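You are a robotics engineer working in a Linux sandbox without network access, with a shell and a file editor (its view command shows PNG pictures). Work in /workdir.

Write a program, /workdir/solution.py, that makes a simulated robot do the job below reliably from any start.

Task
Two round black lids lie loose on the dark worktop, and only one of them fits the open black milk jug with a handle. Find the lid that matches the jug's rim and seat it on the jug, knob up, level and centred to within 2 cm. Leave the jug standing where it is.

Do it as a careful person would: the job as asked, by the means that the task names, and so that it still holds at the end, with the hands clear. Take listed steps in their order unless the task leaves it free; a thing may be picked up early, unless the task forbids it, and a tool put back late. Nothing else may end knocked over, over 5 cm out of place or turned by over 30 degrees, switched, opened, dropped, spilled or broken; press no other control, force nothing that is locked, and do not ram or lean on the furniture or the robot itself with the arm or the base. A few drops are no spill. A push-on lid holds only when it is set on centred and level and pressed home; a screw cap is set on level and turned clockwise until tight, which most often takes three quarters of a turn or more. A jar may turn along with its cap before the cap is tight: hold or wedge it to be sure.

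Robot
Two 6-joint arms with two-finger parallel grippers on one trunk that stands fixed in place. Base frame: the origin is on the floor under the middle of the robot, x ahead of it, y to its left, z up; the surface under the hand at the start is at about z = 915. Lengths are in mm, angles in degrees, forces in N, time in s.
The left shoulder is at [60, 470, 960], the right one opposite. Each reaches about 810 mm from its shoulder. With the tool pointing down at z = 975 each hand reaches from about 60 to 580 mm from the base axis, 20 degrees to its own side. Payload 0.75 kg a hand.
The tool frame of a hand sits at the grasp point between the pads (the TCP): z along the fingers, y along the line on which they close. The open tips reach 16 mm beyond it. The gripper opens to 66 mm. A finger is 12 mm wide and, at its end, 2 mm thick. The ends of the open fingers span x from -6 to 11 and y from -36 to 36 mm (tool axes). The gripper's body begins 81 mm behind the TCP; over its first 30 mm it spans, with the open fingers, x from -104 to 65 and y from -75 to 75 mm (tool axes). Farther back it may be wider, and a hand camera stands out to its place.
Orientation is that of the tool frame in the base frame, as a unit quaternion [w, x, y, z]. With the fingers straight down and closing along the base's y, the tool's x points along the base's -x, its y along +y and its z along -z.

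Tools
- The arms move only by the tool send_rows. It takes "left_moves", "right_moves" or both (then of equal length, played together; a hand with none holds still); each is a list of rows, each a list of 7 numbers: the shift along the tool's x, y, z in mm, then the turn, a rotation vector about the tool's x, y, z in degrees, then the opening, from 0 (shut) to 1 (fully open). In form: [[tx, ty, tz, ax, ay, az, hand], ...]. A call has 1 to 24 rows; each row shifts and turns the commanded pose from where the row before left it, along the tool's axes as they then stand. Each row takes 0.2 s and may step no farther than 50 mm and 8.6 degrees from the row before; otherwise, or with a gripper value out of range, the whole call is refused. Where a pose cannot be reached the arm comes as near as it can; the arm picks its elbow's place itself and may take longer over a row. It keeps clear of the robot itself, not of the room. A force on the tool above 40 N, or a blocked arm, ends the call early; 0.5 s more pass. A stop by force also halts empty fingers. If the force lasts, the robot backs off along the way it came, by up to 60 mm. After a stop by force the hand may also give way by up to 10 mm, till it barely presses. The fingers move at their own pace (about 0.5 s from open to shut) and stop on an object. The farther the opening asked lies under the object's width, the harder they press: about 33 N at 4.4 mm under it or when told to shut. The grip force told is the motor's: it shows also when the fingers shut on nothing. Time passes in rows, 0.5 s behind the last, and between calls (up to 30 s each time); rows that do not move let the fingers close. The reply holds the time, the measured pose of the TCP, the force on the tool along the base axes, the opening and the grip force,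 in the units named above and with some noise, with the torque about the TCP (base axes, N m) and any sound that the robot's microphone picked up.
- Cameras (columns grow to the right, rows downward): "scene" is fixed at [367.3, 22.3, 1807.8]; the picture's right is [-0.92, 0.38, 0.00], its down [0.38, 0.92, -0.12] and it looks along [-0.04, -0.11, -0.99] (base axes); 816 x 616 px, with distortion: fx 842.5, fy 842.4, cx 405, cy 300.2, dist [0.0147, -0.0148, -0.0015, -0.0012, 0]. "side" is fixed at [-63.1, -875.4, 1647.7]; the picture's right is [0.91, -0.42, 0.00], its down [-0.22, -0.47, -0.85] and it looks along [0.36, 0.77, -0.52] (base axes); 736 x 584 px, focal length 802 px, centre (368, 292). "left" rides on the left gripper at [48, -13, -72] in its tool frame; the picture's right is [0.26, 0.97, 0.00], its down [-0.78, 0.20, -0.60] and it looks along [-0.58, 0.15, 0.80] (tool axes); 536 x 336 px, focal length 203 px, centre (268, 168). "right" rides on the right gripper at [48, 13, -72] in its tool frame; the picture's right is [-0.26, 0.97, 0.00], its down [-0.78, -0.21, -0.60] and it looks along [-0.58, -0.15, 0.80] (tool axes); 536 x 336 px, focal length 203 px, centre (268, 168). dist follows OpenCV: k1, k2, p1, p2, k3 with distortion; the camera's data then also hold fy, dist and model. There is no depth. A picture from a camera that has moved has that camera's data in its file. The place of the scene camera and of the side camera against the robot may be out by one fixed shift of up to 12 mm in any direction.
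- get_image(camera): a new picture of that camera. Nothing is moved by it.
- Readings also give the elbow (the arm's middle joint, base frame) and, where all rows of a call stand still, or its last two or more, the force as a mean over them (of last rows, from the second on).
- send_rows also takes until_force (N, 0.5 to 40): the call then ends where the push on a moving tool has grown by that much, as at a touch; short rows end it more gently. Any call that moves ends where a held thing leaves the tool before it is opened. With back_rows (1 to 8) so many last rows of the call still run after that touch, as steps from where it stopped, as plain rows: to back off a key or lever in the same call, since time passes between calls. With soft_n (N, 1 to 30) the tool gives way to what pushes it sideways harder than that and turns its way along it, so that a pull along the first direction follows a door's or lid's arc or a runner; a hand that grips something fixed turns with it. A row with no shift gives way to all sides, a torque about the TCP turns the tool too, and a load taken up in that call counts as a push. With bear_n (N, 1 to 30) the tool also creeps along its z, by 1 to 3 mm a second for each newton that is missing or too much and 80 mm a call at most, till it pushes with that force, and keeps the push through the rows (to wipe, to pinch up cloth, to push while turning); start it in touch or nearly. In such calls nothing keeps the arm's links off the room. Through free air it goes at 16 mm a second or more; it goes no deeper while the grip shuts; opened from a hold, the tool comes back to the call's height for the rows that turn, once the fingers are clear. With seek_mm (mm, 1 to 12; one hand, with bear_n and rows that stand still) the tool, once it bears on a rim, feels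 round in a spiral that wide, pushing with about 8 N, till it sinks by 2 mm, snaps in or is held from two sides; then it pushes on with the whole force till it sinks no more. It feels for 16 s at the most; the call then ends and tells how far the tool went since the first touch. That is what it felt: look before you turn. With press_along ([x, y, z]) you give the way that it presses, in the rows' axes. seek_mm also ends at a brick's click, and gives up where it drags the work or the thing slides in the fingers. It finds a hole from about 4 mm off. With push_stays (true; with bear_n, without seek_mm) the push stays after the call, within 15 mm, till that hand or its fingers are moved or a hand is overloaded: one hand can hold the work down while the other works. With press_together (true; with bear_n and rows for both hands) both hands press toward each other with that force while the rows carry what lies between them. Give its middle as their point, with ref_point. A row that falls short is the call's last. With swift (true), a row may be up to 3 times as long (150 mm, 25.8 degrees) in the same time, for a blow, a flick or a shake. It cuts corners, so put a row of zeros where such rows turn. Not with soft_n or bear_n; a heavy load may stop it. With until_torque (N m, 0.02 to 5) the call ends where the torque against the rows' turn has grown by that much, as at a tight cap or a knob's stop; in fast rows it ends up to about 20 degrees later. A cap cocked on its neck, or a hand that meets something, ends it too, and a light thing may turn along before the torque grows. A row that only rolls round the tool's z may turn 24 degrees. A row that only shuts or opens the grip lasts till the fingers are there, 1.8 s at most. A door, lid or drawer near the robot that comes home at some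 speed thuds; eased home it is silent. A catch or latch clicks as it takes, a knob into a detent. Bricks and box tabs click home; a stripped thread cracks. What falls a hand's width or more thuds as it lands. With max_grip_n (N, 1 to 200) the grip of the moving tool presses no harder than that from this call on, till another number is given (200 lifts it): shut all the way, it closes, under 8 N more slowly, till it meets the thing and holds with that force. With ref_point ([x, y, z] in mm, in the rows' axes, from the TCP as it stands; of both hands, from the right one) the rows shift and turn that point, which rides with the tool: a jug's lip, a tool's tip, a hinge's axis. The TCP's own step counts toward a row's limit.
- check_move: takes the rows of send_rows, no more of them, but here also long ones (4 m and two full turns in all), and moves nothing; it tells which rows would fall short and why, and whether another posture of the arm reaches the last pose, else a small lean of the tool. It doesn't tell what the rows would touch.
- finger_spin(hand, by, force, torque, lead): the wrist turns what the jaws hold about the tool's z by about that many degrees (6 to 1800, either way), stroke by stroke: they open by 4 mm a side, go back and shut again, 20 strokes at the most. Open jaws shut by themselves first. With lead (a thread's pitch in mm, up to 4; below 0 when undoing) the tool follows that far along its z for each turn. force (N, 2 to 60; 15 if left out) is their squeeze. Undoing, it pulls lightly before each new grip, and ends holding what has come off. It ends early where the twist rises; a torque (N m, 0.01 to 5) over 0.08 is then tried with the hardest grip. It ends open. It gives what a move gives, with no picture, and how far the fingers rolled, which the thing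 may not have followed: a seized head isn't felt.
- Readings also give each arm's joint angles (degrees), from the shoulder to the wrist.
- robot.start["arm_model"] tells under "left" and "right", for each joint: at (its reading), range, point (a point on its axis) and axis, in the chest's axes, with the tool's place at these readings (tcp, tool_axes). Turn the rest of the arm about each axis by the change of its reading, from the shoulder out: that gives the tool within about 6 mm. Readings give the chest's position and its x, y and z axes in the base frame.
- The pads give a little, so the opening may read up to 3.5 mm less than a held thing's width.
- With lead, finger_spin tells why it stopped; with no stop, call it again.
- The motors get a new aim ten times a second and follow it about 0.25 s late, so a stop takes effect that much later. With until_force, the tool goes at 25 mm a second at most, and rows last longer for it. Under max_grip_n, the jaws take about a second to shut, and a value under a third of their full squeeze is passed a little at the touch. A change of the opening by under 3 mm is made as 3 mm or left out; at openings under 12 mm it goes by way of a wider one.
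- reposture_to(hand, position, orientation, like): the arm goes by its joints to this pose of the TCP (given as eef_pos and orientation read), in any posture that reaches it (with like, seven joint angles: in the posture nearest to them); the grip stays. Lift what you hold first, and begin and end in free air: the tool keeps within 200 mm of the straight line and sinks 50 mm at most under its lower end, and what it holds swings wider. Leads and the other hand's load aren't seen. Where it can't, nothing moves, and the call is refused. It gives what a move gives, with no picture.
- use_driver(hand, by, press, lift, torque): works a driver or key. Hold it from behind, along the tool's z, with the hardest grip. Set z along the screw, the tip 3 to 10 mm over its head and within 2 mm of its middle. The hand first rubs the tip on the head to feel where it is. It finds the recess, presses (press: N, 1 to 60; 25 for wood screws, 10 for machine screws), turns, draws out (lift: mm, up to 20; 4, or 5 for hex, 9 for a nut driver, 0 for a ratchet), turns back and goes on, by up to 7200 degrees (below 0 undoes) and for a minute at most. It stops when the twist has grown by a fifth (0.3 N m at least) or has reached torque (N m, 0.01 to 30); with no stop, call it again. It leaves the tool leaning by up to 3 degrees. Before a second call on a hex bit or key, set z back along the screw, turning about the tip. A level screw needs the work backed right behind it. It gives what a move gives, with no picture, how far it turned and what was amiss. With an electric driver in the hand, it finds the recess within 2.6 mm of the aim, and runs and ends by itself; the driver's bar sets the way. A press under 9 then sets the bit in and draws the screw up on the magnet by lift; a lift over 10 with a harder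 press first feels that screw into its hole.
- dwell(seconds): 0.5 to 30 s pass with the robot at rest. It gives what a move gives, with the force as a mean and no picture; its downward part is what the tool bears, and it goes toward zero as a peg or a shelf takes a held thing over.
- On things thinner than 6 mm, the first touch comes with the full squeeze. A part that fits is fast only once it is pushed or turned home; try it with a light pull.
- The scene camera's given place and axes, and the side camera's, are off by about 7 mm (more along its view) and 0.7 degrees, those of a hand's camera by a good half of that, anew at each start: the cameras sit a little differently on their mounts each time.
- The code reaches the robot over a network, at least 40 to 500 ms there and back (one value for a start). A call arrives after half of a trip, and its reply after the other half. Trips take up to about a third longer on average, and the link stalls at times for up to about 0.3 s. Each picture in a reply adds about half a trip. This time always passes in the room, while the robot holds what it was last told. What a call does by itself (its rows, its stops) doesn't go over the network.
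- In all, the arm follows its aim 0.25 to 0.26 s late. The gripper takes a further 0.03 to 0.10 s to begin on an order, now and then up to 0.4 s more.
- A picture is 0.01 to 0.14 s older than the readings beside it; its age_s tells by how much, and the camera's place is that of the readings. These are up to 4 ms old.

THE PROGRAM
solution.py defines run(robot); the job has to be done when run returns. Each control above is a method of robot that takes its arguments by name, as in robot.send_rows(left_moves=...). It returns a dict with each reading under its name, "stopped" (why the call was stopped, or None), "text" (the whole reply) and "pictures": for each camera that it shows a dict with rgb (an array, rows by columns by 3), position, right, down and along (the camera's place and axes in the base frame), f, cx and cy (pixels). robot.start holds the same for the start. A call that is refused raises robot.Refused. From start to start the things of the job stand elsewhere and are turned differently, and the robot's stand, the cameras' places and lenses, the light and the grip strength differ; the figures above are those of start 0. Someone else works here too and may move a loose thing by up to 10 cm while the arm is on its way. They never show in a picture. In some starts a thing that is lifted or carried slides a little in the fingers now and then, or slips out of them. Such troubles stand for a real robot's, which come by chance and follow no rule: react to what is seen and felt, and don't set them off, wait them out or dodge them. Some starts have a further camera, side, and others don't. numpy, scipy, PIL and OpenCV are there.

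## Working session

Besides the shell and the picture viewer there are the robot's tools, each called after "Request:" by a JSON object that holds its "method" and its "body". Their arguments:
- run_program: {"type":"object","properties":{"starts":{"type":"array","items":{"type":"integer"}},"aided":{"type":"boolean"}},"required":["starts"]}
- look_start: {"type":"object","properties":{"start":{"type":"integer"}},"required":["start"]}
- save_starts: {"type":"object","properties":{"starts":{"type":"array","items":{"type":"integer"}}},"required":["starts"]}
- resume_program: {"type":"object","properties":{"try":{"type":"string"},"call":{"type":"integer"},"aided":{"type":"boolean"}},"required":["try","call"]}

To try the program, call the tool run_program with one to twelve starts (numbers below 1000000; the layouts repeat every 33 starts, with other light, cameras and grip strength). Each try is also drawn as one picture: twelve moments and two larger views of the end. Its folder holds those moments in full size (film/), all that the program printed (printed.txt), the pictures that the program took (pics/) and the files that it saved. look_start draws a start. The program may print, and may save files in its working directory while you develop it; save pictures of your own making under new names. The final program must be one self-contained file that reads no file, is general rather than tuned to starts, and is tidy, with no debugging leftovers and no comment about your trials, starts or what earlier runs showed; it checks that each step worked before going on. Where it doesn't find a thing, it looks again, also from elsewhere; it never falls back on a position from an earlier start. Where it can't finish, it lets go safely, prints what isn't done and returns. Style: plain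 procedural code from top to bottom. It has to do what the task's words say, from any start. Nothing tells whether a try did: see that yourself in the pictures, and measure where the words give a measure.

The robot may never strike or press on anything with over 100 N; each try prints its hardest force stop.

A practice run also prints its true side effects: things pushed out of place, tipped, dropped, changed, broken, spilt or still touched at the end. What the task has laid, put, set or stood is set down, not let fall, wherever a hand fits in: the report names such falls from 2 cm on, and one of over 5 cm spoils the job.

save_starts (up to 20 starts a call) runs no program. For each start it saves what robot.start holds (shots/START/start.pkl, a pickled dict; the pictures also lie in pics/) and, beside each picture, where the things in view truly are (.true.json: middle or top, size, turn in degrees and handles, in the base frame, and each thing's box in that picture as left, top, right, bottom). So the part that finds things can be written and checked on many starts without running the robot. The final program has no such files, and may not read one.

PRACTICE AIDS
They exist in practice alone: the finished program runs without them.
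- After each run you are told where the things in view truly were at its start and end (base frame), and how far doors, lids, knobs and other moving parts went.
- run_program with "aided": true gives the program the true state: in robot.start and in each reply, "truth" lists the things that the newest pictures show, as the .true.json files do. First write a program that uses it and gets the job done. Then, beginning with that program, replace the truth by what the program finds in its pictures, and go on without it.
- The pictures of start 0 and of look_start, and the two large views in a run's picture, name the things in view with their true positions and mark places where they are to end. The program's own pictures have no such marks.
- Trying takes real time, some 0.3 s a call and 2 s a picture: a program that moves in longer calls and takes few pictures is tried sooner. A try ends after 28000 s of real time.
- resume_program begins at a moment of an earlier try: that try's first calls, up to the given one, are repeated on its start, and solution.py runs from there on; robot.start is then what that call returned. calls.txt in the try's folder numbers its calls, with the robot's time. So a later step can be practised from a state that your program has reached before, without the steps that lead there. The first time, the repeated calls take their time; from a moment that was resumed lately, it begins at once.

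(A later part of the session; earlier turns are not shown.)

Request:
{"method": "run_program", "body": {"starts": [83,84,85], "aided": true}}

```text
start 83: the program ran to its end; ended at 222 s after 100 calls; force stops 0; side effects: none; picture: runs/020_start83/film.png
truly, at the start (base frame, mm): frother lid middle [374.0, -177.0, 932.0], turned -11.0 degrees; frother jug middle [500.0, 85.0, 970.0], turned 67.0 degrees; frother whisk middle [492.0, 66.0, 929.0], turned to 0.0 degrees (shut 0.0, open 360.0); blender lid middle [460.0, -360.0, 934.0], turned 0.0 degrees; capsule lid middle [628.0, -200.0, 1147.0], turned to -0.0 degrees (shut 0.0, open 100.0); used mug middle [523.0, 291.0, 961.0], turned 40.0 degrees; dishwasher rinse button middle [348.0, 310.0, 830.0], slid to -0.0 (shut 0.0, open 2.0); dishwasher wash button middle [348.0, 360.0, 830.0], slid to -0.0 (shut 0.0, open 2.0); capsule coffee machine middle [708.0, -200.0, 1027.0], turned -90.0 degrees; short coffee button middle [730.0, -174.0, 1142.0], slid to -0.0 (shut 0.0, open 2.0); long coffee button middle [730.0, -226.0, 1142.0], slid to -0.0 (shut 0.0, open 2.0)
truly, at the end (base frame, mm): frother lid middle [486.0, 69.0, 1040.0], turned 17.0 degrees; frother jug middle [500.0, 85.0, 970.0], turned 67.0 degrees; blender lid middle [460.0, -360.0, 934.0], turned 0.0 degrees; dishwasher wash button middle [348.0, 360.0, 830.0], slid to -0.0 (shut 0.0, open 2.0); dishwasher rinse button middle [348.0, 310.0, 830.0], slid to -0.0 (shut 0.0, open 2.0); used mug middle [523.0, 291.0, 961.0], turned 40.0 degrees
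truly, parts that move: frother whisk turns from 0 (shut) to 360 (open) degrees: 0 at the start, 0 to 0 on the way, 0 at the end; capsule lid turns from 0 (shut) to 100 (open) degrees: -0 at the start, -0 to -0 on the way, -0 at the end; dishwasher rinse button slides from 0 (shut) to 2 (open) mm: -0 at the start, -0 to -0 on the way, -0 at the end; dishwasher wash button slides from 0 (shut) to 2 (open) mm: -0 at the start, -0 to -0 on the way, -0 at the end; short coffee button slides from 0 (shut) to 2 (open) mm: -0 at the start, -0 to -0 on the way, -0 at the end; long coffee button slides from 0 (shut) to 2 (open) mm: -0 at the start, -0 to -0 on the way, -0 at the end; frother button slides from 0 (shut) to 2 (open) mm: -0 at the start, -0 to -0 on the way, -0 at the end
plan left t 55 cost 0.0  az -65 el 47 -> az -37 el 79
lined up 3 calls h 13.0 miss [-6.8  5.1] tilt 0.7 0.35 0.00 slid 1
Looking again, as FORCED.
Looking again, as the jug is not where the scene camera saw it.
Looking again, as the jug is not where the scene camera saw it.
Looking again, as the jug is not where the scene camera saw it.
Looking again, as the jug is not where the scene camera saw it.
Looking again, as the jug is not where the scene camera saw it.
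Looking again, as the jug is not where the scene camera saw it.
Looking again, as the jug is not where the scene camera saw it.
Looking again, as the jug is not where the scene camera saw it.
Looking again, as the jug is not where the scene camera saw it.
Not done: the lid is not seated on the jug.
time 222.2 calls 100 pics 26 stops 0

start 84: the program ran to its end; ended at 370 s after 196 calls; force stops 0; side effects: none; picture: runs/020_start84/film.png
truly, at the start (base frame, mm): frother lid middle [485.0, -200.0, 932.0], turned -116.0 degrees; frother jug middle [507.0, 104.0, 970.0], turned -144.0 degrees; frother whisk middle [524.0, 116.0, 929.0], turned to 0.0 degrees (shut 0.0, open 360.0); blender lid middle [560.0, -360.0, 934.0], turned 0.0 degrees; capsule lid middle [728.0, -200.0, 1147.0], turned to -0.0 degrees (shut 0.0, open 100.0); used mug middle [623.0, 291.0, 961.0], turned 40.0 degrees
truly, at the end (base frame, mm): frother lid middle [524.0, 114.0, 1036.0], turned -115.0 degrees; frother jug middle [508.0, 103.0, 970.0], turned -144.0 degrees
truly, parts that move: frother whisk turns from 0 (shut) to 360 (open) degrees: 0 at the start, 0 to 0 on the way, -0 at the end; capsule lid turns from 0 (shut) to 100 (open) degrees: -0 at the start, -0 to -0 on the way, -0 at the end; frother button slides from 0 (shut) to 2 (open) mm: -0 at the start, -0 to -0 on the way, -0 at the end; pot cupboard right door turns from 0 (shut) to 88 (open) degrees: 0 at the start, 0 to 0 on the way, 0 at the end
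plan right t 61 cost 3.7  az 18 el 110 -> az 53 el 20
lined up 6 calls h 9.9 miss [-6.2 -7.1] tilt 0.2 0.40 0.52 slid -0
Looking again, as FORCED.
Looking again, as the jug is not where the scene camera saw it.
Looking again, as the jug is not where the scene camera saw it.
plan left t 55 cost 0.1  az -33 el 79 -> az -41 el 79
lined up 28 calls h 11.0 miss [0.1 0.2] tilt 0.5 0.36 0.00 slid 2
depth 104 0.6 tilt 0.9 (1046.0, 6)
Looking again, as the lid is not to be seen in the fingers.
plan left t 55 cost 0.1  az -32 el 78 -> az -41 el 79
Looking again, as the lid is not where it was seen.
plan left t 55 cost 0.1  az -32 el 78 -> az -41 el 79
Looking again, as the lid is not where it was seen.
plan left t 55 cost 0.1  az -32 el 78 -> az -41 el 79
Looking again, as the lid is not where it was seen.
plan left t 55 cost 0.1  az -32 el 78 -> az -41 el 79
lined up 3 calls h 11.6 miss [ 1.  -0.3] tilt 0.5 0.34 0.00 slid 0
depth 153 0.6 tilt 0.9 (1046.0, 6)
Looking again, as the lid is not to be seen in the fingers.
plan left t 55 cost 0.1  az -32 el 78 -> az -41 el 79
Looking again, as the lid is not where it was seen.
plan left t 55 cost 0.1  az -32 el 78 -> az -41 el 79
lined up 6 calls h 10.3 miss [0.4 0.3] tilt 0.2 0.38 0.00 slid 0
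depth 191 5.5 tilt 1.1 (1041.0, 6)
Looking again, as the lid is not to be seen in the fingers.
Not done: the lid is not seated on the jug.
time 370.3 calls 196 pics 50 stops 0

start 85: the program ran to its end; ended at 198 s after 108 calls; force stops 0; side effects: none; picture: runs/020_start85/film.png
truly, at the start (base frame, mm): frother lid middle [459.0, -205.0, 932.0], turned 106.0 degrees; frother jug middle [617.0, 13.0, 970.0], turned 130.0 degrees; blender lid middle [510.0, -360.0, 934.0], turned 0.0 degrees; capsule lid middle [678.0, -200.0, 1147.0], turned to -0.0 degrees (shut 0.0, open 100.0); used mug middle [573.0, 291.0, 961.0], turned 40.0 degrees; dishwasher rinse button middle [398.0, 310.0, 830.0], slid to -0.0 (shut 0.0, open 2.0); frother whisk middle [630.0, -3.0, 929.0], turned to 0.0 degrees (shut 0.0, open 360.0); dishwasher wash button middle [398.0, 360.0, 830.0], slid to -0.0 (shut 0.0, open 2.0)
truly, at the end (base frame, mm): frother lid middle [634.0, -3.0, 1036.0], turned 111.0 degrees; frother jug middle [618.0, 12.0, 970.0], turned 132.0 degrees; dishwasher wash button middle [398.0, 360.0, 830.0], slid to -0.0 (shut 0.0, open 2.0); blender lid middle [510.0, -360.0, 934.0], turned 0.0 degrees; dishwasher rinse button middle [398.0, 310.0, 830.0], slid to -0.0 (shut 0.0, open 2.0)
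truly, parts that move: capsule lid turns from 0 (shut) to 100 (open) degrees: -0 at the start, -0 to -0 on the way, -0 at the end; dishwasher rinse button slides from 0 (shut) to 2 (open) mm: -0 at the start, -0 to -0 on the way, -0 at the end; frother whisk turns from 0 (shut) to 360 (open) degrees: 0 at the start, 0 to 0 on the way, -0 at the end; dishwasher wash button slides from 0 (shut) to 2 (open) mm: -0 at the start, -0 to -0 on the way, -0 at the end; short coffee button slides from 0 (shut) to 2 (open) mm: -0 at the start, -0 to -0 on the way, -0 at the end; long coffee button slides from 0 (shut) to 2 (open) mm: -0 at the start, -0 to -0 on the way, -0 at the end; frother button slides from 0 (shut) to 2 (open) mm: -0 at the start, -0 to -0 on the way, -0 at the end; pot cupboard right door turns from 0 (shut) to 88 (open) degrees: 0 at the start, 0 to 0 on the way, 0 at the end
plan right t 61 cost 3.8  az 18 el 116 -> az 23 el 23
lined up 18 calls h 12.7 miss [-7.7 -3.5] tilt 2.4 0.40 0.48 slid -0
Looking again, as FORCED.
plan right t 61 cost 5.1  az 24 el 26 -> az 23 el 23
Looking again, as the lid is not where it was seen.
plan right t 61 cost 5.1  az 24 el 26 -> az 23 el 23
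Looking again, as the lid is not where it was seen.
plan right t 61 cost 5.1  az 24 el 26 -> az 23 el 23
lined up 14 calls h 11.3 miss [-0.6 -0.6] tilt 0.7 0.37 0.46 slid 2
depth 102 3.2 tilt 2.0 (1037.0, 1)
depth 104 5.2 tilt 1.6 (1036.0, 0)
The lid is seated on the jug.
time 197.9 calls 108 pics 24 stops 0
```

```bash
cd /workdir; ls runs | tail -5; for s in 83 84 85; do echo == $s; grep -v '^      #' runs/020_start$s/log.txt | grep -v settle | cut -c1-220 | head -70; done; cat dev/show.py
```

```text
019_start64
019_start65
020_start83
020_start84
020_start85
== 83
mount [ 7.7  4.  -3.9]
mount [-5.1  1.4  3.8]
survey 3 [ 497.7   64.2 1025. ] [ 380.5 -179.9  915. ] False lid [374.0, -177.0, 932.0] tilt 0 jug [491.8  65.7] z 970.0 tilt 0
plan left t 55 cost 0.1  az -64 el 42 -> az -35 el 76
   fit 6 JUG [ 490.5   61.2 1031.3] d [-7.2 -3.1  6.3] ax [0.9 3.1] 0.52 lid [374.0, -177.0, 932.0] tilt 0 jug [491.8  65.7] z 970.0 tilt 0
gauged left [-5.9  1.3  4.4] [-3.1  0.9  0. ]
plan left t 55 cost 0.0  az -65 el 47 -> az -37 el 79
   fit 11 LID [ 371.9 -183.2  920.4] d [-2.7 -4.7  1. ] ax [0.9 3. ] 0.50 lid [374.0, -177.0, 932.0] tilt 0 jug [491.8  65.7] z 970.0 tilt 0
   fit 14 LID [ 371.2 -181.4  919.4] d [-0.6  1.8 -1. ] ax [0.8 3.2] 0.45 lid [374.0, -177.0, 932.0] tilt 0 jug [491.8  65.7] z 970.0 tilt 0
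   fit 16 LID [ 371.  -181.6  918.4] d [-0.2 -0.1 -1. ] ax [1.2 2.9] 0.43 lid [374.0, -177.0, 932.0] tilt 0 jug [491.8  65.7] z 970.0 tilt 0
picked 22 gap 20.1 held [21.3  0.  19.6]
   fit 27 LID [ 464.    87.4 1070.4] ax [0.7 3.1] 0.37 lid [468.0, 92.0, 1083.0] tilt 1 jug [491.8  65.7] z 970.0 tilt 0
   held [20.9  1.  19.3] slid 0.5 swung 0.4
   fit 27 JUG [ 491.8   65.6 1029.4] d [0. 0. 0.] ax [0.9 3.1] 0.00 lid [468.0, 92.0, 1083.0] tilt 1 jug [491.8  65.7] z 970.0 tilt 0
   fit 29 LID [ 455.3   49.7 1065.4] ax [0.9 2.7] 0.35 lid [460.0, 55.0, 1079.0] tilt 1 jug [491.8  65.7] z 970.0 tilt 0
   held [20.9  0.4 19. ] slid 0.7 swung 0.3
   fit 29 JUG [ 483.6   58.5 1029.2] d [-8.2 -7.1 -0.3] ax [1.4 3.1] 0.39 lid [460.0, 55.0, 1079.0] tilt 1 jug [491.8  65.7] z 970.0 tilt 0
   fit 32 LID [ 476.4   66.9 1043.3] ax [0.8 2.8] 0.35 lid [481.0, 72.0, 1056.0] tilt 1 jug [491.8  65.7] z 970.0 tilt 0
   held [21.2  0.7 18.8] slid 0.5 swung 0.4
   fit 32 JUG [ 486.3   60.8 1029.5] d [ 2.1  1.  -1. ] ax [1.4 3.1] 0.00 lid [481.0, 72.0, 1056.0] tilt 1 jug [491.8  65.7] z 970.0 tilt 0
lined up 3 calls h 13.0 miss [-6.8  5.1] tilt 0.7 0.35 0.00 slid 1
survey 38 [ 497.7   64.2 1025. ] [ 492.4   65.9 1019. ] True lid [486.0, 69.0, 1040.0] tilt 9 jug [491.8  65.7] z 970.0 tilt 0
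plan right t 55 cost 0.0  az 51 el 46 -> az 51 el 45
   fit 41 LID [ 485.4   73.6 1013.8] d [-6.9  7.7 -5.2] ax [ 5.  -3.3] 0.33 lid [486.0, 69.0, 1040.0] tilt 9 jug [491.8  65.7] z 970.0 tilt 0
survey 45 [ 497.7   64.2 1025. ] [ 492.4   66.2 1019. ] True lid [486.0, 69.0, 1040.0] tilt 9 jug [491.8  65.7] z 970.0 tilt 0
plan right t 55 cost 0.0  az 51 el 46 -> az 51 el 45
   fit 48 LID [ 488.4   75.5 1010.7] d [-4.   9.3 -8.3] ax [ 3.2 -1.3] 0.26 lid [486.0, 69.0, 1040.0] tilt 9 jug [491.8  65.7] z 970.0 tilt 0
survey 52 [ 497.7   64.2 1025. ] [ 492.4   66.7 1019. ] True lid [486.0, 69.0, 1040.0] tilt 9 jug [491.8  65.7] z 970.0 tilt 0
plan right t 55 cost 0.0  az 51 el 45 -> az 51 el 45
   fit 55 LID [ 486.    73.8 1013.7] d [-6.4  7.1 -5.3] ax [ 4.6 -3.2] 0.29 lid [486.0, 69.0, 1040.0] tilt 9 jug [491.8  65.7] z 970.0 tilt 0
survey 59 [ 497.7   64.2 1025. ] [ 492.4   66.7 1019. ] True lid [486.0, 69.0, 1040.0] tilt 9 jug [491.8  65.7] z 970.0 tilt 0
plan right t 55 cost 0.0  az 51 el 45 -> az 51 el 45
   fit 62 LID [ 487.5   75.  1012.3] d [-4.9  8.3 -6.7] ax [ 4.1 -3. ] 0.27 lid [486.0, 69.0, 1040.0] tilt 9 jug [491.8  65.7] z 970.0 tilt 0
survey 66 [ 497.7   64.2 1025. ] [ 492.4   66.5 1019. ] True lid [486.0, 69.0, 1040.0] tilt 9 jug [491.8  65.7] z 970.0 tilt 0
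plan right t 55 cost 0.0  az 51 el 45 -> az 51 el 45
   fit 69 LID [ 485.7   73.9 1014. ] d [-6.7  7.4 -5. ] ax [ 4.8 -3.3] 0.32 lid [486.0, 69.0, 1040.0] tilt 9 jug [491.8  65.7] z 970.0 tilt 0
survey 73 [ 497.7   64.2 1025. ] [ 492.4   66.4 1019. ] True lid [486.0, 69.0, 1040.0] tilt 9 jug [491.8  65.7] z 970.0 tilt 0
plan right t 55 cost 0.0  az 51 el 45 -> az 51 el 45
   fit 76 LID [ 486.9   74.6 1012.8] d [-5.5  8.2 -6.2] ax [ 4.1 -3.1] 0.29 lid [486.0, 69.0, 1040.0] tilt 9 jug [491.8  65.7] z 970.0 tilt 0
survey 80 [ 497.7   64.2 1025. ] [ 492.6   66.5 1019. ] True lid [486.0, 69.0, 1040.0] tilt 9 jug [491.8  65.7] z 970.0 tilt 0
plan right t 55 cost 0.0  az 51 el 45 -> az 51 el 45
   fit 83 LID [ 486.1   74.  1014. ] d [-6.5  7.5 -5. ] ax [ 4.7 -3.6] 0.30 lid [486.0, 69.0, 1040.0] tilt 9 jug [491.8  65.7] z 970.0 tilt 0
survey 87 [ 497.7   64.2 1025. ] [ 492.5   66.7 1019. ] True lid [486.0, 69.0, 1040.0] tilt 9 jug [491.8  65.7] z 970.0 tilt 0
plan right t 55 cost 0.0  az 51 el 45 -> az 51 el 45
   fit 90 LID [ 486.6   74.4 1013.4] d [-5.9  7.6 -5.6] ax [ 4.6 -3.5] 0.30 lid [486.0, 69.0, 1040.0] tilt 9 jug [491.8  65.7] z 970.0 tilt 0
survey 94 [ 497.7   64.2 1025. ] [ 492.3   66.5 1019. ] True lid [486.0, 69.0, 1040.0] tilt 9 jug [491.8  65.7] z 970.0 tilt 0
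plan right t 55 cost 0.0  az 51 el 45 -> az 51 el 45
   fit 97 LID [ 491.1   76.9 1016.1] d [-1.2 10.4 -2.9] ax [ 1.7 -4.8] 0.24 lid [486.0, 69.0, 1040.0] tilt 9 jug [491.8  65.7] z 970.0 tilt 0
== 84
mount [ 5.9 -0.8 -6.3]
mount [-4.5 -0.4 -2.1]
survey 3 [ 530.4  124.2 1025. ] [ 490.8 -186.8  915. ] False lid [485.0, -200.0, 932.0] tilt 0 jug [524.  116.3] z 970.0 tilt 0
plan right t 55 cost 6.0 RELAY az 17 el 105 -> az 21 el 80
   fit 6 JUG [ 526.4  113.2 1022.9] d [ -4.  -11.   -2.1] ax [ 1.9 -1.3] 0.66 lid [485.0, -200.0, 932.0] tilt 0 jug [524.  116.3] z 970.0 tilt 0
gauged right [ -1.  -13.1  -1.6] [1.3 1.9 0. ]
plan right t 61 cost 3.7  az 18 el 110 -> az 53 el 20
   fit 11 LID [ 488.8 -208.8  911.6] d [-1.  -8.8 -1.8] ax [ 0.6 -1.6] 0.56 lid [485.0, -200.0, 932.0] tilt 0 jug [524.  116.3] z 970.0 tilt 0
   fit 14 LID [ 491.  -209.2  914.2] d [ 2.2 -0.5  2.6] ax [ 0.2 -0.7] 0.40 lid [485.0, -200.0, 932.0] tilt 0 jug [524.  116.3] z 970.0 tilt 0
   fit 16 LID [ 490.6 -208.5  914.9] d [-0.4  0.7  0.7] ax [ 0.  -1.4] 0.40 lid [485.0, -200.0, 932.0] tilt 0 jug [524.  116.3] z 970.0 tilt 0
picked 19 gap 20.3 held [24.7  0.  17.1]
   fit 25 LID [ 506.2   83.4 1061.4] ax [3.6 0.4] 0.39 lid [503.0, 87.0, 1080.0] tilt 0 jug [524.  116.3] z 970.0 tilt 0
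   held [25.3 -0.5 17.1] slid -0.5 swung 2.5
   fit 25 JUG [ 527.2  112.9 1023.8] d [-2.2  1.9  0.5] ax [ 1.6 -1.4] 0.59 lid [503.0, 87.0, 1080.0] tilt 0 jug [524.  116.3] z 970.0 tilt 0
   fit 31 LID [ 522.2  104.1 1034.1] ax [ 2.  -1.2] 0.40 lid [517.0, 108.0, 1052.0] tilt 2 jug [524.  116.3] z 970.0 tilt 0
   held [25.  -0.5 17. ] slid -0.2 swung 2.7
   fit 31 JUG [ 528.7  112.1 1024.1] d [ 0.8 -0.2  0.3] ax [ 1.9 -1. ] 0.52 lid [517.0, 108.0, 1052.0] tilt 2 jug [524.  116.3] z 970.0 tilt 0
lined up 6 calls h 9.9 miss [-6.2 -7.1] tilt 0.2 0.40 0.52 slid -0
survey 37 [ 530.4  124.2 1025. ] [ 524.9  123.1 1019. ] True lid [519.0, 112.0, 1040.0] tilt 9 jug [524.  116.3] z 970.0 tilt 0
plan left t 55 cost 0.1  az -29 el 81 -> az -36 el 81
   fit 40 LID [ 517.9  104.1 1022.8] d [ -7.  -19.    3.8] ax [ 0.9 -0.8] 0.29 lid [519.0, 112.0, 1040.0] tilt 9 jug [524.  116.3] z 970.0 tilt 0
survey 44 [ 530.4  124.2 1025. ] [ 524.9  123.  1019. ] True lid [519.0, 112.0, 1040.0] tilt 9 jug [524.  116.3] z 970.0 tilt 0
plan left t 55 cost 0.1  az -29 el 81 -> az -36 el 81
   fit 47 LID [ 514.1  106.9 1025.5] d [-10.9 -16.1   6.5] ax [2.3 0.4] 0.30 lid [519.0, 112.0, 1040.0] tilt 9 jug [524.  116.3] z 970.0 tilt 0
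survey 51 [ 530.4  124.2 1025. ] [ 524.8  122.9 1019. ] True lid [519.0, 112.0, 1040.0] tilt 9 jug [524.  116.3] z 970.0 tilt 0
plan left t 55 cost 0.1  az -29 el 81 -> az -36 el 81
   fit 54 LID [ 515.9  103.3 1026.6] d [ -8.9 -19.6   7.6] ax [4.  5.2] 0.49 lid [519.0, 112.0, 1040.0] tilt 9 jug [524.  116.3] z 970.0 tilt 0
gauged left [ -3.3 -12.3   5.6] [-5.2  4.   0. ]
plan left t 55 cost 0.1  az -33 el 79 -> az -41 el 79
   fit 59 LID [ 515.1  102.6 1028.7] d [-6.4 -8.   4.1] ax [3.9 5.7] 0.51 lid [519.0, 112.0, 1040.0] tilt 9 jug [524.  116.3] z 970.0 tilt 0
   fit 61 LID [ 513.3  101.8 1028. ] d [-1.8 -0.8 -0.7] ax [4.6 4.9] 0.47 lid [519.0, 112.0, 1040.0] tilt 9 jug [524.  116.3] z 970.0 tilt 0
   fit 64 LID [ 513.7  101.6 1026.8] d [ 0.3 -0.2 -1.3] ax [4.2 5.2] 0.45 lid [519.0, 112.0, 1040.0] tilt 9 jug [524.  116.3] z 970.0 tilt 0
picked 68 gap 20.3 held [20.5 -0.  19. ]
   fit 71 LID [ 496.3  130.8 1074. ] ax [3.7 5. ] 0.35 lid [501.0, 139.0, 1088.0] tilt 8 jug [524.  116.3] z 970.0 tilt 0
   held [19.6 -0.8 17.8] slid 1.5 swung 0.5
   fit 71 JUG [ 529.7  108.5 1023.9] d [ 2.7 -3.4 -6.8] ax [3.1 4.9] 0.30 lid [501.0, 139.0, 1088.0] tilt 8 jug [524.  116.3] z 970.0 tilt 0
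   fit 74 LID [ 488.6   95.7 1070.2] ax [4.2 4.5] 0.38 lid [494.0, 104.0, 1084.0] tilt 8 jug [524.  116.3] z 970.0 tilt 0
   held [19.6 -0.3 17.6] slid 1.5 swung 0.4
   fit 74 JUG [ 522.4  109.4 1030.6] d [-4.6 -2.5 -0.1] ax [1.2 4.5] 0.36 lid [494.0, 104.0, 1084.0] tilt 8 jug [524.  116.3] z 970.0 tilt 0
   fit 82 LID [ 523.1  113.  1044.9] ax [1.5 4.6] 0.35 lid [528.0, 122.0, 1059.0] tilt 6 jug [524.  116.3] z 970.0 tilt 0
   held [19.2 -0.2 18.1] slid 1.6 swung 0.3
   fit 82 JUG [ 523.2  108.9 1028.1] d [ 0.2 -2.6 -4.5] ax [0.9 4.3] 0.28 lid [528.0, 122.0, 1059.0] tilt 6 jug [524.  116.3] z 970.0 tilt 0
   fit 97 LID [ 521.   112.4 1044.3] ax [1.8 4.7] 0.38 lid [526.0, 121.0, 1058.0] tilt 6 jug [524.  116.3] z 970.0 tilt 0
   held [19.5  0.  17.8] slid 1.5 swung 0.2
   fit 97 JUG [ 517.5  109.1 1031.6] d [-5.6 -2.5 -1. ] ax [1.1 4.2] 0.28 lid [526.0, 121.0, 1058.0] tilt 6 jug [524.  116.3] z 970.0 tilt 0
   fit 102 LID [ 522.1  113.6 1043.6] ax [1.7 4.6] 0.36 lid [527.0, 122.0, 1057.0] tilt 6 jug [524.  116.3] z 970.0 tilt 0
   held [19.2 -0.3 17.7] slid 1.8 swung 0.3
   fit 102 JUG [ 522.5  108.6 1027.8] d [-0.6 -2.9 -4.9] ax [1.1 4.2] 0.26 lid [527.0, 122.0, 1057.0] tilt 6 jug [524.  116.3] z 970.0 tilt 0
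lined up 28 calls h 11.0 miss [0.1 0.2] tilt 0.5 0.36 0.00 slid 2
   fit 104 LID [ 523.4  111.4 1031.5] ax [1.9 4. ] 0.34 lid [528.0, 120.0, 1046.0] tilt 6 jug [524.  116.3] z 970.0 tilt 0
   held [19.5  0.1 18.2] slid 1.3 swung 0.5
depth 104 0.6 tilt 0.9 (1046.0, 6)
survey 110 [ 530.4  124.2 1025. ] [ 531.4  129.7 1019. ] True lid [526.0, 118.0, 1040.0] tilt 5 jug [524.  116.3] z 970.0 tilt 0
plan left t 55 cost 0.1  az -32 el 78 -> az -41 el 79
   fit 113 LID [ 525.   107.6 1027.3] d [-3.1 -9.8  2.6] ax [1.5 3.9] 0.24 lid [526.0, 118.0, 1040.0] tilt 5 jug [524.  116.3] z 970.0 tilt 0
survey 117 [ 530.4  124.2 1025. ] [ 531.5  129.7 1019. ] True lid [526.0, 118.0, 1040.0] tilt 5 jug [524.  116.3] z 970.0 tilt 0
plan left t 55 cost 0.1  az -32 el 78 -> az -41 el 79
   fit 120 LID [ 527.7  107.5 1025.4] d [-0.5 -9.9  0.8] ax [0.8 1.9] 0.26 lid [526.0, 118.0, 1040.0] tilt 5 jug [524.  116.3] z 970.0 tilt 0
survey 124 [ 530.4  124.2 1025. ] [ 531.5  129.8 1019. ] True lid [526.0, 118.0, 1040.0] tilt 5 jug [524.  116.3] z 970.0 tilt 0
plan left t 55 cost 0.1  az -32 el 78 -> az -41 el 79
   fit 127 LID [ 535.   100.5 1015.1] d [  6.8 -17.   -9.5] ax [0.3 4.2] 0.29 lid [526.0, 118.0, 1040.0] tilt 5 jug [524.  116.3] z 970.0 tilt 0
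survey 131 [ 530.4  124.2 1025. ] [ 531.5  129.8 1019. ] True lid [526.0, 118.0, 1040.0] tilt 5 jug [524.  116.3] z 970.0 tilt 0
plan left t 55 cost 0.1  az -32 el 78 -> az -41 el 79
   fit 134 LID [ 528.9  108.2 1023.4] d [ 0.7 -9.3 -1.2] ax [-3.3  0.6] 0.34 lid [526.0, 118.0, 1040.0] tilt 5 jug [524.  116.3] z 970.0 tilt 0
   fit 137 LID [ 522.1  108.  1028. ] d [-6.9 -0.2  4.6] ax [-5.6 -3.3] 0.48 lid [526.0, 118.0, 1040.0] tilt 5 jug [524.  116.3] z 970.0 tilt 0
   fit 139 LID [ 521.6  107.9 1027.6] d [-0.4 -0.1 -0.4] ax [-5.6 -3.5] 0.37 lid [526.0, 118.0, 1040.0] tilt 5 jug [524.  116.3] z 970.0 tilt 0
picked 142 gap 20.3 held [21.9 -0.  19.4]
   fit 145 LID [ 497.4  129.8 1072. ] ax [3.7 5. ] 0.37 lid [502.0, 138.0, 1087.0] tilt 8 jug [525.  116.3] z 970.0 tilt 0
   held [21.5 -0.8 19.3] slid 0.4 swung 0.2
   fit 145 JUG [ 527.4  109.1 1025.9] d [ 0.4 -2.8 -4.7] ax [3.7 4.3] 0.27 lid [502.0, 138.0, 1087.0] tilt 8 jug [525.  116.3] z 970.0 tilt 0
== 85
mount [-5.2 -2.8 -1. ]
mount [-3.5  3.1  2.5]
survey 3 [ 632.2   -9.8 1025. ] [ 459.8 -210.6  915. ] False lid [459.0, -205.0, 932.0] tilt 0 jug [630.5  -3.1] z 970.0 tilt 0
plan right t 61 cost 3.8  az 17 el 117 -> az 23 el 23
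   fit 6 JUG [ 631.3   -0.1 1027.7] d [-0.9  9.7  2.7] ax [-0.7 -1.3] 0.56 lid [459.0, -205.0, 932.0] tilt 0 jug [630.5  -3.1] z 970.0 tilt 0
gauged right [-2.   7.7  0. ] [ 1.3 -0.7  0. ]
plan right t 61 cost 3.8  az 18 el 116 -> az 23 el 23
   fit 11 LID [ 452.2 -200.9  912. ] d [-5.6  1.9 -3. ] ax [ 0.6 -1.1] 0.51 lid [459.0, -205.0, 932.0] tilt 0 jug [630.5  -3.1] z 970.0 tilt 0
   fit 14 LID [ 452.5 -203.   911.9] d [ 0.3 -2.1 -0.1] ax [ 1.  -0.7] 0.38 lid [459.0, -205.0, 932.0] tilt 0 jug [630.5  -3.1] z 970.0 tilt 0
   fit 17 LID [ 453.5 -203.2  912.2] d [ 1.  -0.1  0.3] ax [ 0.3 -0.9] 0.41 lid [459.0, -205.0, 932.0] tilt 0 jug [630.5  -3.1] z 970.0 tilt 0
picked 21 gap 20.1 held [23.2 -0.  16.2]
   fit 25 LID [ 598.3  -16.2 1063.3] ax [ 0.5 -0.4] 0.39 lid [600.0, -20.0, 1078.0] tilt 1 jug [630.5  -3.1] z 970.0 tilt 0
   held [23.1 -0.2 16.6] slid -0.1 swung 1.1
   fit 25 JUG [ 629.     1.5 1027. ] d [-1.3  3.6  2. ] ax [-0.7 -1.5] 0.57 lid [600.0, -20.0, 1078.0] tilt 1 jug [630.5  -3.1] z 970.0 tilt 0
   fit 37 LID [ 618.1   -3.7 1035.1] ax [ 1.4 -0.9] 0.43 lid [620.0, -7.0, 1051.0] tilt 0 jug [630.5  -3.1] z 970.0 tilt 0
   held [24.7 -0.3 16.1] slid -1.2 swung 2.9
   fit 37 JUG [ 628.5    0.6 1027. ] d [-0.2 -0.2  0.6] ax [-0.8 -1.2] 0.47 lid [620.0, -7.0, 1051.0] tilt 0 jug [630.5  -3.1] z 970.0 tilt 0
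   fit 43 LID [ 619.5   -3.8 1039.1] ax [-2.6 -1.5] 0.40 lid [621.0, -8.0, 1054.0] tilt 3 jug [630.5  -3.1] z 970.0 tilt 0
   held [23.3 -0.4 16.3] slid -0.1 swung 1.3
   fit 43 JUG [ 628.3    0.8 1026.6] d [-0.3  0.2 -0.4] ax [-0.2 -1.2] 0.48 lid [621.0, -8.0, 1054.0] tilt 3 jug [630.5  -3.1] z 970.0 tilt 0
lined up 18 calls h 12.7 miss [-7.7 -3.5] tilt 2.4 0.40 0.48 slid -0
survey 49 [ 632.2   -9.8 1025. ] [ 627.   -10.5 1019. ] True lid [624.0, -4.0, 1040.0] tilt 8 jug [630.5  -3.1] z 970.0 tilt 0
plan right t 61 cost 5.1  az 24 el 26 -> az 23 el 23
   fit 52 LID [ 631.8    3.1 1018.7] d [ 6.7  5.8 -0.3] ax [ 0.2 -0.9] 0.34 lid [624.0, -4.0, 1040.0] tilt 8 jug [630.5  -3.1] z 970.0 tilt 0
   fit 55 LID [ 632.5    2.7 1018.8] d [ 0.8 -0.4  0.1] ax [ 0.1 -1.5] 0.29 lid [624.0, -4.0, 1040.0] tilt 8 jug [630.5  -3.1] z 970.0 tilt 0
survey 59 [ 632.2   -9.8 1025. ] [ 626.9  -10.5 1019. ] True lid [624.0, -4.0, 1040.0] tilt 8 jug [630.5  -3.1] z 970.0 tilt 0
plan right t 61 cost 5.1  az 24 el 26 -> az 23 el 23
   fit 62 LID [ 630.     1.9 1020.1] d [5.  4.7 1.1] ax [-0.2  0. ] 0.31 lid [624.0, -4.0, 1040.0] tilt 8 jug [630.5  -3.1] z 970.0 tilt 0
survey 66 [ 632.2   -9.8 1025. ] [ 627.1  -10.5 1019. ] True lid [624.0, -4.0, 1040.0] tilt 8 jug [630.5  -3.1] z 970.0 tilt 0
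plan right t 61 cost 5.1  az 24 el 26 -> az 23 el 23
   fit 69 LID [ 621.4    0.6 1025.9] d [-3.7  3.3  6.9] ax [ 1.4 -1.7] 0.35 lid [624.0, -4.0, 1040.0] tilt 8 jug [630.5  -3.1] z 970.0 tilt 0
   fit 72 LID [ 616.9   -1.9 1025.4] d [-4.5 -2.5 -0.5] ax [4.5 0.2] 0.37 lid [624.0, -4.0, 1040.0] tilt 8 jug [630.5  -3.1] z 970.0 tilt 0
   fit 75 LID [ 619.1   -1.6 1025.1] d [ 2.2  0.3 -0.4] ax [4.4 0. ] 0.33 lid [624.0, -4.0, 1040.0] tilt 8 jug [630.5  -3.1] z 970.0 tilt 0
picked 78 gap 20.5 held [22.1  0.  15.1]
   fit 86 LID [ 598.1  -15.7 1067.2] ax [ 1.8 -0.3] 0.42 lid [601.0, -19.0, 1081.0] tilt 4 jug [630.2  -3.3] z 970.0 tilt 0
   held [19.4 -0.1 16.2] slid 1.9 swung 1.2
   fit 86 JUG [ 630.2    1.2 1026.8] d [-0.1  3.3  1.8] ax [-1.4 -1.4] 0.56 lid [601.0, -19.0, 1081.0] tilt 4 jug [630.2  -3.3] z 970.0 tilt 0
   fit 90 LID [ 624.9   -1.  1035.7] ax [-0.9 -0.9] 0.38 lid [631.0, -4.0, 1049.0] tilt 1 jug [630.2  -3.3] z 970.0 tilt 0
   held [20.9  1.1 13.1] slid 2.1 swung 1.6
   fit 90 JUG [ 628.9    0.3 1026.9] d [-0.6 -0.2  1.2] ax [-0.5 -1.2] 0.49 lid [631.0, -4.0, 1049.0] tilt 1 jug [630.2  -3.3] z 970.0 tilt 0
   fit 93 LID [ 629.3   -0.1 1041.1] ax [-1.1 -1.4] 0.39 lid [634.0, -3.0, 1055.0] tilt 0 jug [630.2  -3.3] z 970.0 tilt 0
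   held [19.8  0.9 13.7] slid 2.7 swung 1.8
   fit 93 JUG [ 629.1    0.3 1027.1] d [ 0.2 -0.1  0.3] ax [-0.6 -1.3] 0.48 lid [634.0, -3.0, 1055.0] tilt 0 jug [630.2  -3.3] z 970.0 tilt 0
   fit 100 LID [ 627.4   -1.2 1038.1] ax [-1.2 -1.3] 0.37 lid [633.0, -4.0, 1052.0] tilt 0 jug [630.2  -3.3] z 970.0 tilt 0
   held [20.8  1.  13.4] slid 2.0 swung 1.7
   fit 100 JUG [ 629.     0.4 1026.8] d [-0.1  0.2 -0.3] ax [-0.5 -1.2] 0.46 lid [633.0, -4.0, 1052.0] tilt 0 jug [630.2  -3.3] z 970.0 tilt 0
lined up 14 calls h 11.3 miss [-0.6 -0.6] tilt 0.7 0.37 0.46 slid 2
   fit 102 LID [ 630.5    0.7 1022.3] ax [-2.5 -1.7] 0.36 lid [634.0, -3.0, 1037.0] tilt 1 jug [632.1  -3.6] z 970.0 tilt 0
   held [20.8  0.9 15.5] slid 1.0 swung 0.8
depth 102 3.2 tilt 2.0 (1037.0, 1)
   fit 104 LID [ 631.9    0.3 1020.6] ax [ 1.1 -1.2] 0.44 lid [634.0, -3.0, 1036.0] tilt 0 jug [632.1  -3.6] z 970.0 tilt 0
   held [21.7 -0.3 17.4] slid -0.7 swung 2.6
depth 104 5.2 tilt 1.6 (1036.0, 0)
survey 108 [ 632.2   -9.8 1025. ] [ 635.8   -9.7 1019. ] True lid [634.0, -3.0, 1036.0] tilt 0 jug [632.1  -3.6] z 970.0 tilt 0
import sys,pickle,glob
exec(open('/workdir/dev/p1.py').read())
def load(run):
    L=pickle.load(open(run+'/log.pkl','rb'))
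    for e,f in zip(L,[f for f in sorted(glob.glob(run+'/pics/*.png')) if '/000_' not in f]):
        e['pic']['rgb']=cv2.imread(f)[:,:,::-1].copy()
    return L
def draw(pic,fits,k=1):
    im=cv2.resize((255*(pic['rgb'][:,:,::-1]/255.)**.6).astype(np.uint8),None,fx=k,fy=k,interpolation=cv2.INTER_CUBIC)
    for shape,f in fits:
        rel,_=outline(globals()[shape],f['centre'],f['axis'],pic['position'])
        for u,v in (project(pic,f['centre']+rel)+.5)*k-.5:
            if abs(u)<5000 and abs(v)<5000: cv2.circle(im,(int(u*16),int(v*16)),16,(0,255,0) if shape=='LID' else (0,200,255),-1,cv2.LINE_AA,4)
    return im
if __name__=='__main__':
    k=float(sys.argv[1]); ims=[]
    for a in sys.argv[2:]:
        run,ns=a.split(':'); L=load('runs/'+run)
        for e in L:
            if ns=='all' or str(e['n']) in ns.split(','):
                best={}
                for s,f in e['fits']:
                    if s not in best or f['score']>best[s]['score']: best[s]=f
                im=draw(e['pic'],best.items(),k); im=cv2.resize(im,(int(536*k),int(336*k)),interpolation=cv2.INTER_AREA)
                cv2.putText(im,f"{run[4:]} #{e['n']} "+' '.join(f"{s} {f['score']:.2f}" for s,f in best.items()),(5,18),0,.55,(0,255,255),2); ims.append(im)
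    c=max(1,int(3.3/k))
    while len(ims)%c: ims.append(ims[0]*0)
    cv2.imwrite('/tmp/a.png',np.vstack([np.hstack(ims[j:j+c]) for j in range(0,len(ims),c)]))
```

```bash
cd /workdir; python3 dev/show.py 1.5 020_start83:41 020_start84:40,54,113 020_start85:52,55; grep -v '^      #' runs/020_start84/log.txt | grep -v settle | cut -c1-220 | tail -32
```

```text
   fit 151 LID [ 523.8  112.9 1044. ] ax [1.1 4.5] 0.34 lid [528.0, 122.0, 1058.0] tilt 6 jug [525.  116.3] z 970.0 tilt 0
   held [21.9 -0.1 19.4] slid 0.1 swung 0.1
   fit 151 JUG [ 523.4  109.1 1028.5] d [-0.4 -2.3 -4. ] ax [1.3 4.3] 0.28 lid [528.0, 122.0, 1058.0] tilt 6 jug [525.  116.3] z 970.0 tilt 0
lined up 3 calls h 11.6 miss [ 1.  -0.3] tilt 0.5 0.34 0.00 slid 0
   fit 153 LID [ 526.2  111.2 1031.2] ax [1.7 3.6] 0.36 lid [531.0, 120.0, 1046.0] tilt 6 jug [525.  116.3] z 970.0 tilt 0
   held [21.4 -0.2 19.2] slid 0.6 swung 0.3
depth 153 0.6 tilt 0.9 (1046.0, 6)
survey 159 [ 530.4  124.2 1025. ] [ 534.   130.7 1019. ] True lid [529.0, 119.0, 1040.0] tilt 7 jug [525.  116.3] z 970.0 tilt 0
plan left t 55 cost 0.1  az -32 el 78 -> az -41 el 79
   fit 162 LID [ 538.   103.9 1018.6] d [  7.4 -14.5  -6. ] ax [-1.6  2.3] 0.25 lid [529.0, 119.0, 1040.0] tilt 7 jug [525.  116.3] z 970.0 tilt 0
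survey 166 [ 530.4  124.2 1025. ] [ 533.9  130.5 1019. ] True lid [529.0, 119.0, 1040.0] tilt 7 jug [525.  116.3] z 970.0 tilt 0
plan left t 55 cost 0.1  az -32 el 78 -> az -41 el 79
   fit 169 LID [ 532.4  109.  1024.1] d [ 1.8 -9.2 -0.5] ax [-3.3 -1. ] 0.34 lid [529.0, 119.0, 1040.0] tilt 7 jug [525.  116.3] z 970.0 tilt 0
   fit 172 LID [ 525.9  109.4 1028.9] d [-6.5  0.4  4.8] ax [-8.  -3.5] 0.44 lid [529.0, 119.0, 1040.0] tilt 7 jug [525.  116.3] z 970.0 tilt 0
   fit 175 LID [ 524.8  108.5 1028. ] d [-1.  -0.9 -0.9] ax [-8.1 -3.8] 0.39 lid [529.0, 119.0, 1040.0] tilt 7 jug [525.  116.3] z 970.0 tilt 0
picked 178 gap 20.3 held [22.9  0.  19.9]
   fit 181 LID [ 495.4  131.9 1065.8] ax [5.1 4.3] 0.42 lid [501.0, 140.0, 1080.0] tilt 9 jug [525.  115.3] z 970.0 tilt 0
   held [22.6 -0.7 19.3] slid 0.6 swung 0.8
   fit 181 JUG [ 526.5  105.9 1022.9] d [-0.5 -6.  -7.7] ax [4.3 5.5] 0.25 lid [501.0, 140.0, 1080.0] tilt 9 jug [525.  115.3] z 970.0 tilt 0
   fit 183 LID [ 488.3   97.4 1068.9] ax [5.5 4.1] 0.38 lid [494.0, 106.0, 1083.0] tilt 9 jug [525.  115.3] z 970.0 tilt 0
   held [22.8 -0.7 19.4] slid 0.4 swung 1.0
   fit 183 JUG [ 519.7  108.6 1032.9] d [-7.3 -3.3  2.2] ax [2.1 4.1] 0.38 lid [494.0, 106.0, 1083.0] tilt 9 jug [525.  115.3] z 970.0 tilt 0
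   fit 186 LID [ 519.9  111.8 1047.3] ax [1.7 4.8] 0.40 lid [525.0, 121.0, 1061.0] tilt 7 jug [525.  115.3] z 970.0 tilt 0
   held [22.7 -0.6 19.5] slid 0.4 swung 0.8
   fit 186 JUG [ 517.   108.5 1033.1] d [-3.5 -1.8 -1.9] ax [2.  4.1] 0.34 lid [525.0, 121.0, 1061.0] tilt 7 jug [525.  115.3] z 970.0 tilt 0
   fit 189 LID [ 516.7  110.7 1043. ] ax [2.2 4.2] 0.38 lid [522.0, 119.0, 1057.0] tilt 6 jug [525.  115.3] z 970.0 tilt 0
   held [22.9 -0.6 19.1] slid 0.5 swung 0.8
   fit 189 JUG [ 519.7  108.3 1030.3] d [ 2.6 -0.4 -2.5] ax [1.7 3.9] 0.30 lid [522.0, 119.0, 1057.0] tilt 6 jug [525.  115.3] z 970.0 tilt 0
lined up 6 calls h 10.3 miss [0.4 0.3] tilt 0.2 0.38 0.00 slid 0
   fit 191 LID [ 518.6  108.6 1026.5] ax [2.8 3.4] 0.35 lid [523.0, 117.0, 1041.0] tilt 6 jug [525.  115.3] z 970.0 tilt 0
   held [22.8 -0.2 20.1] slid -0.1 swung 0.2
depth 191 5.5 tilt 1.1 (1041.0, 6)
```

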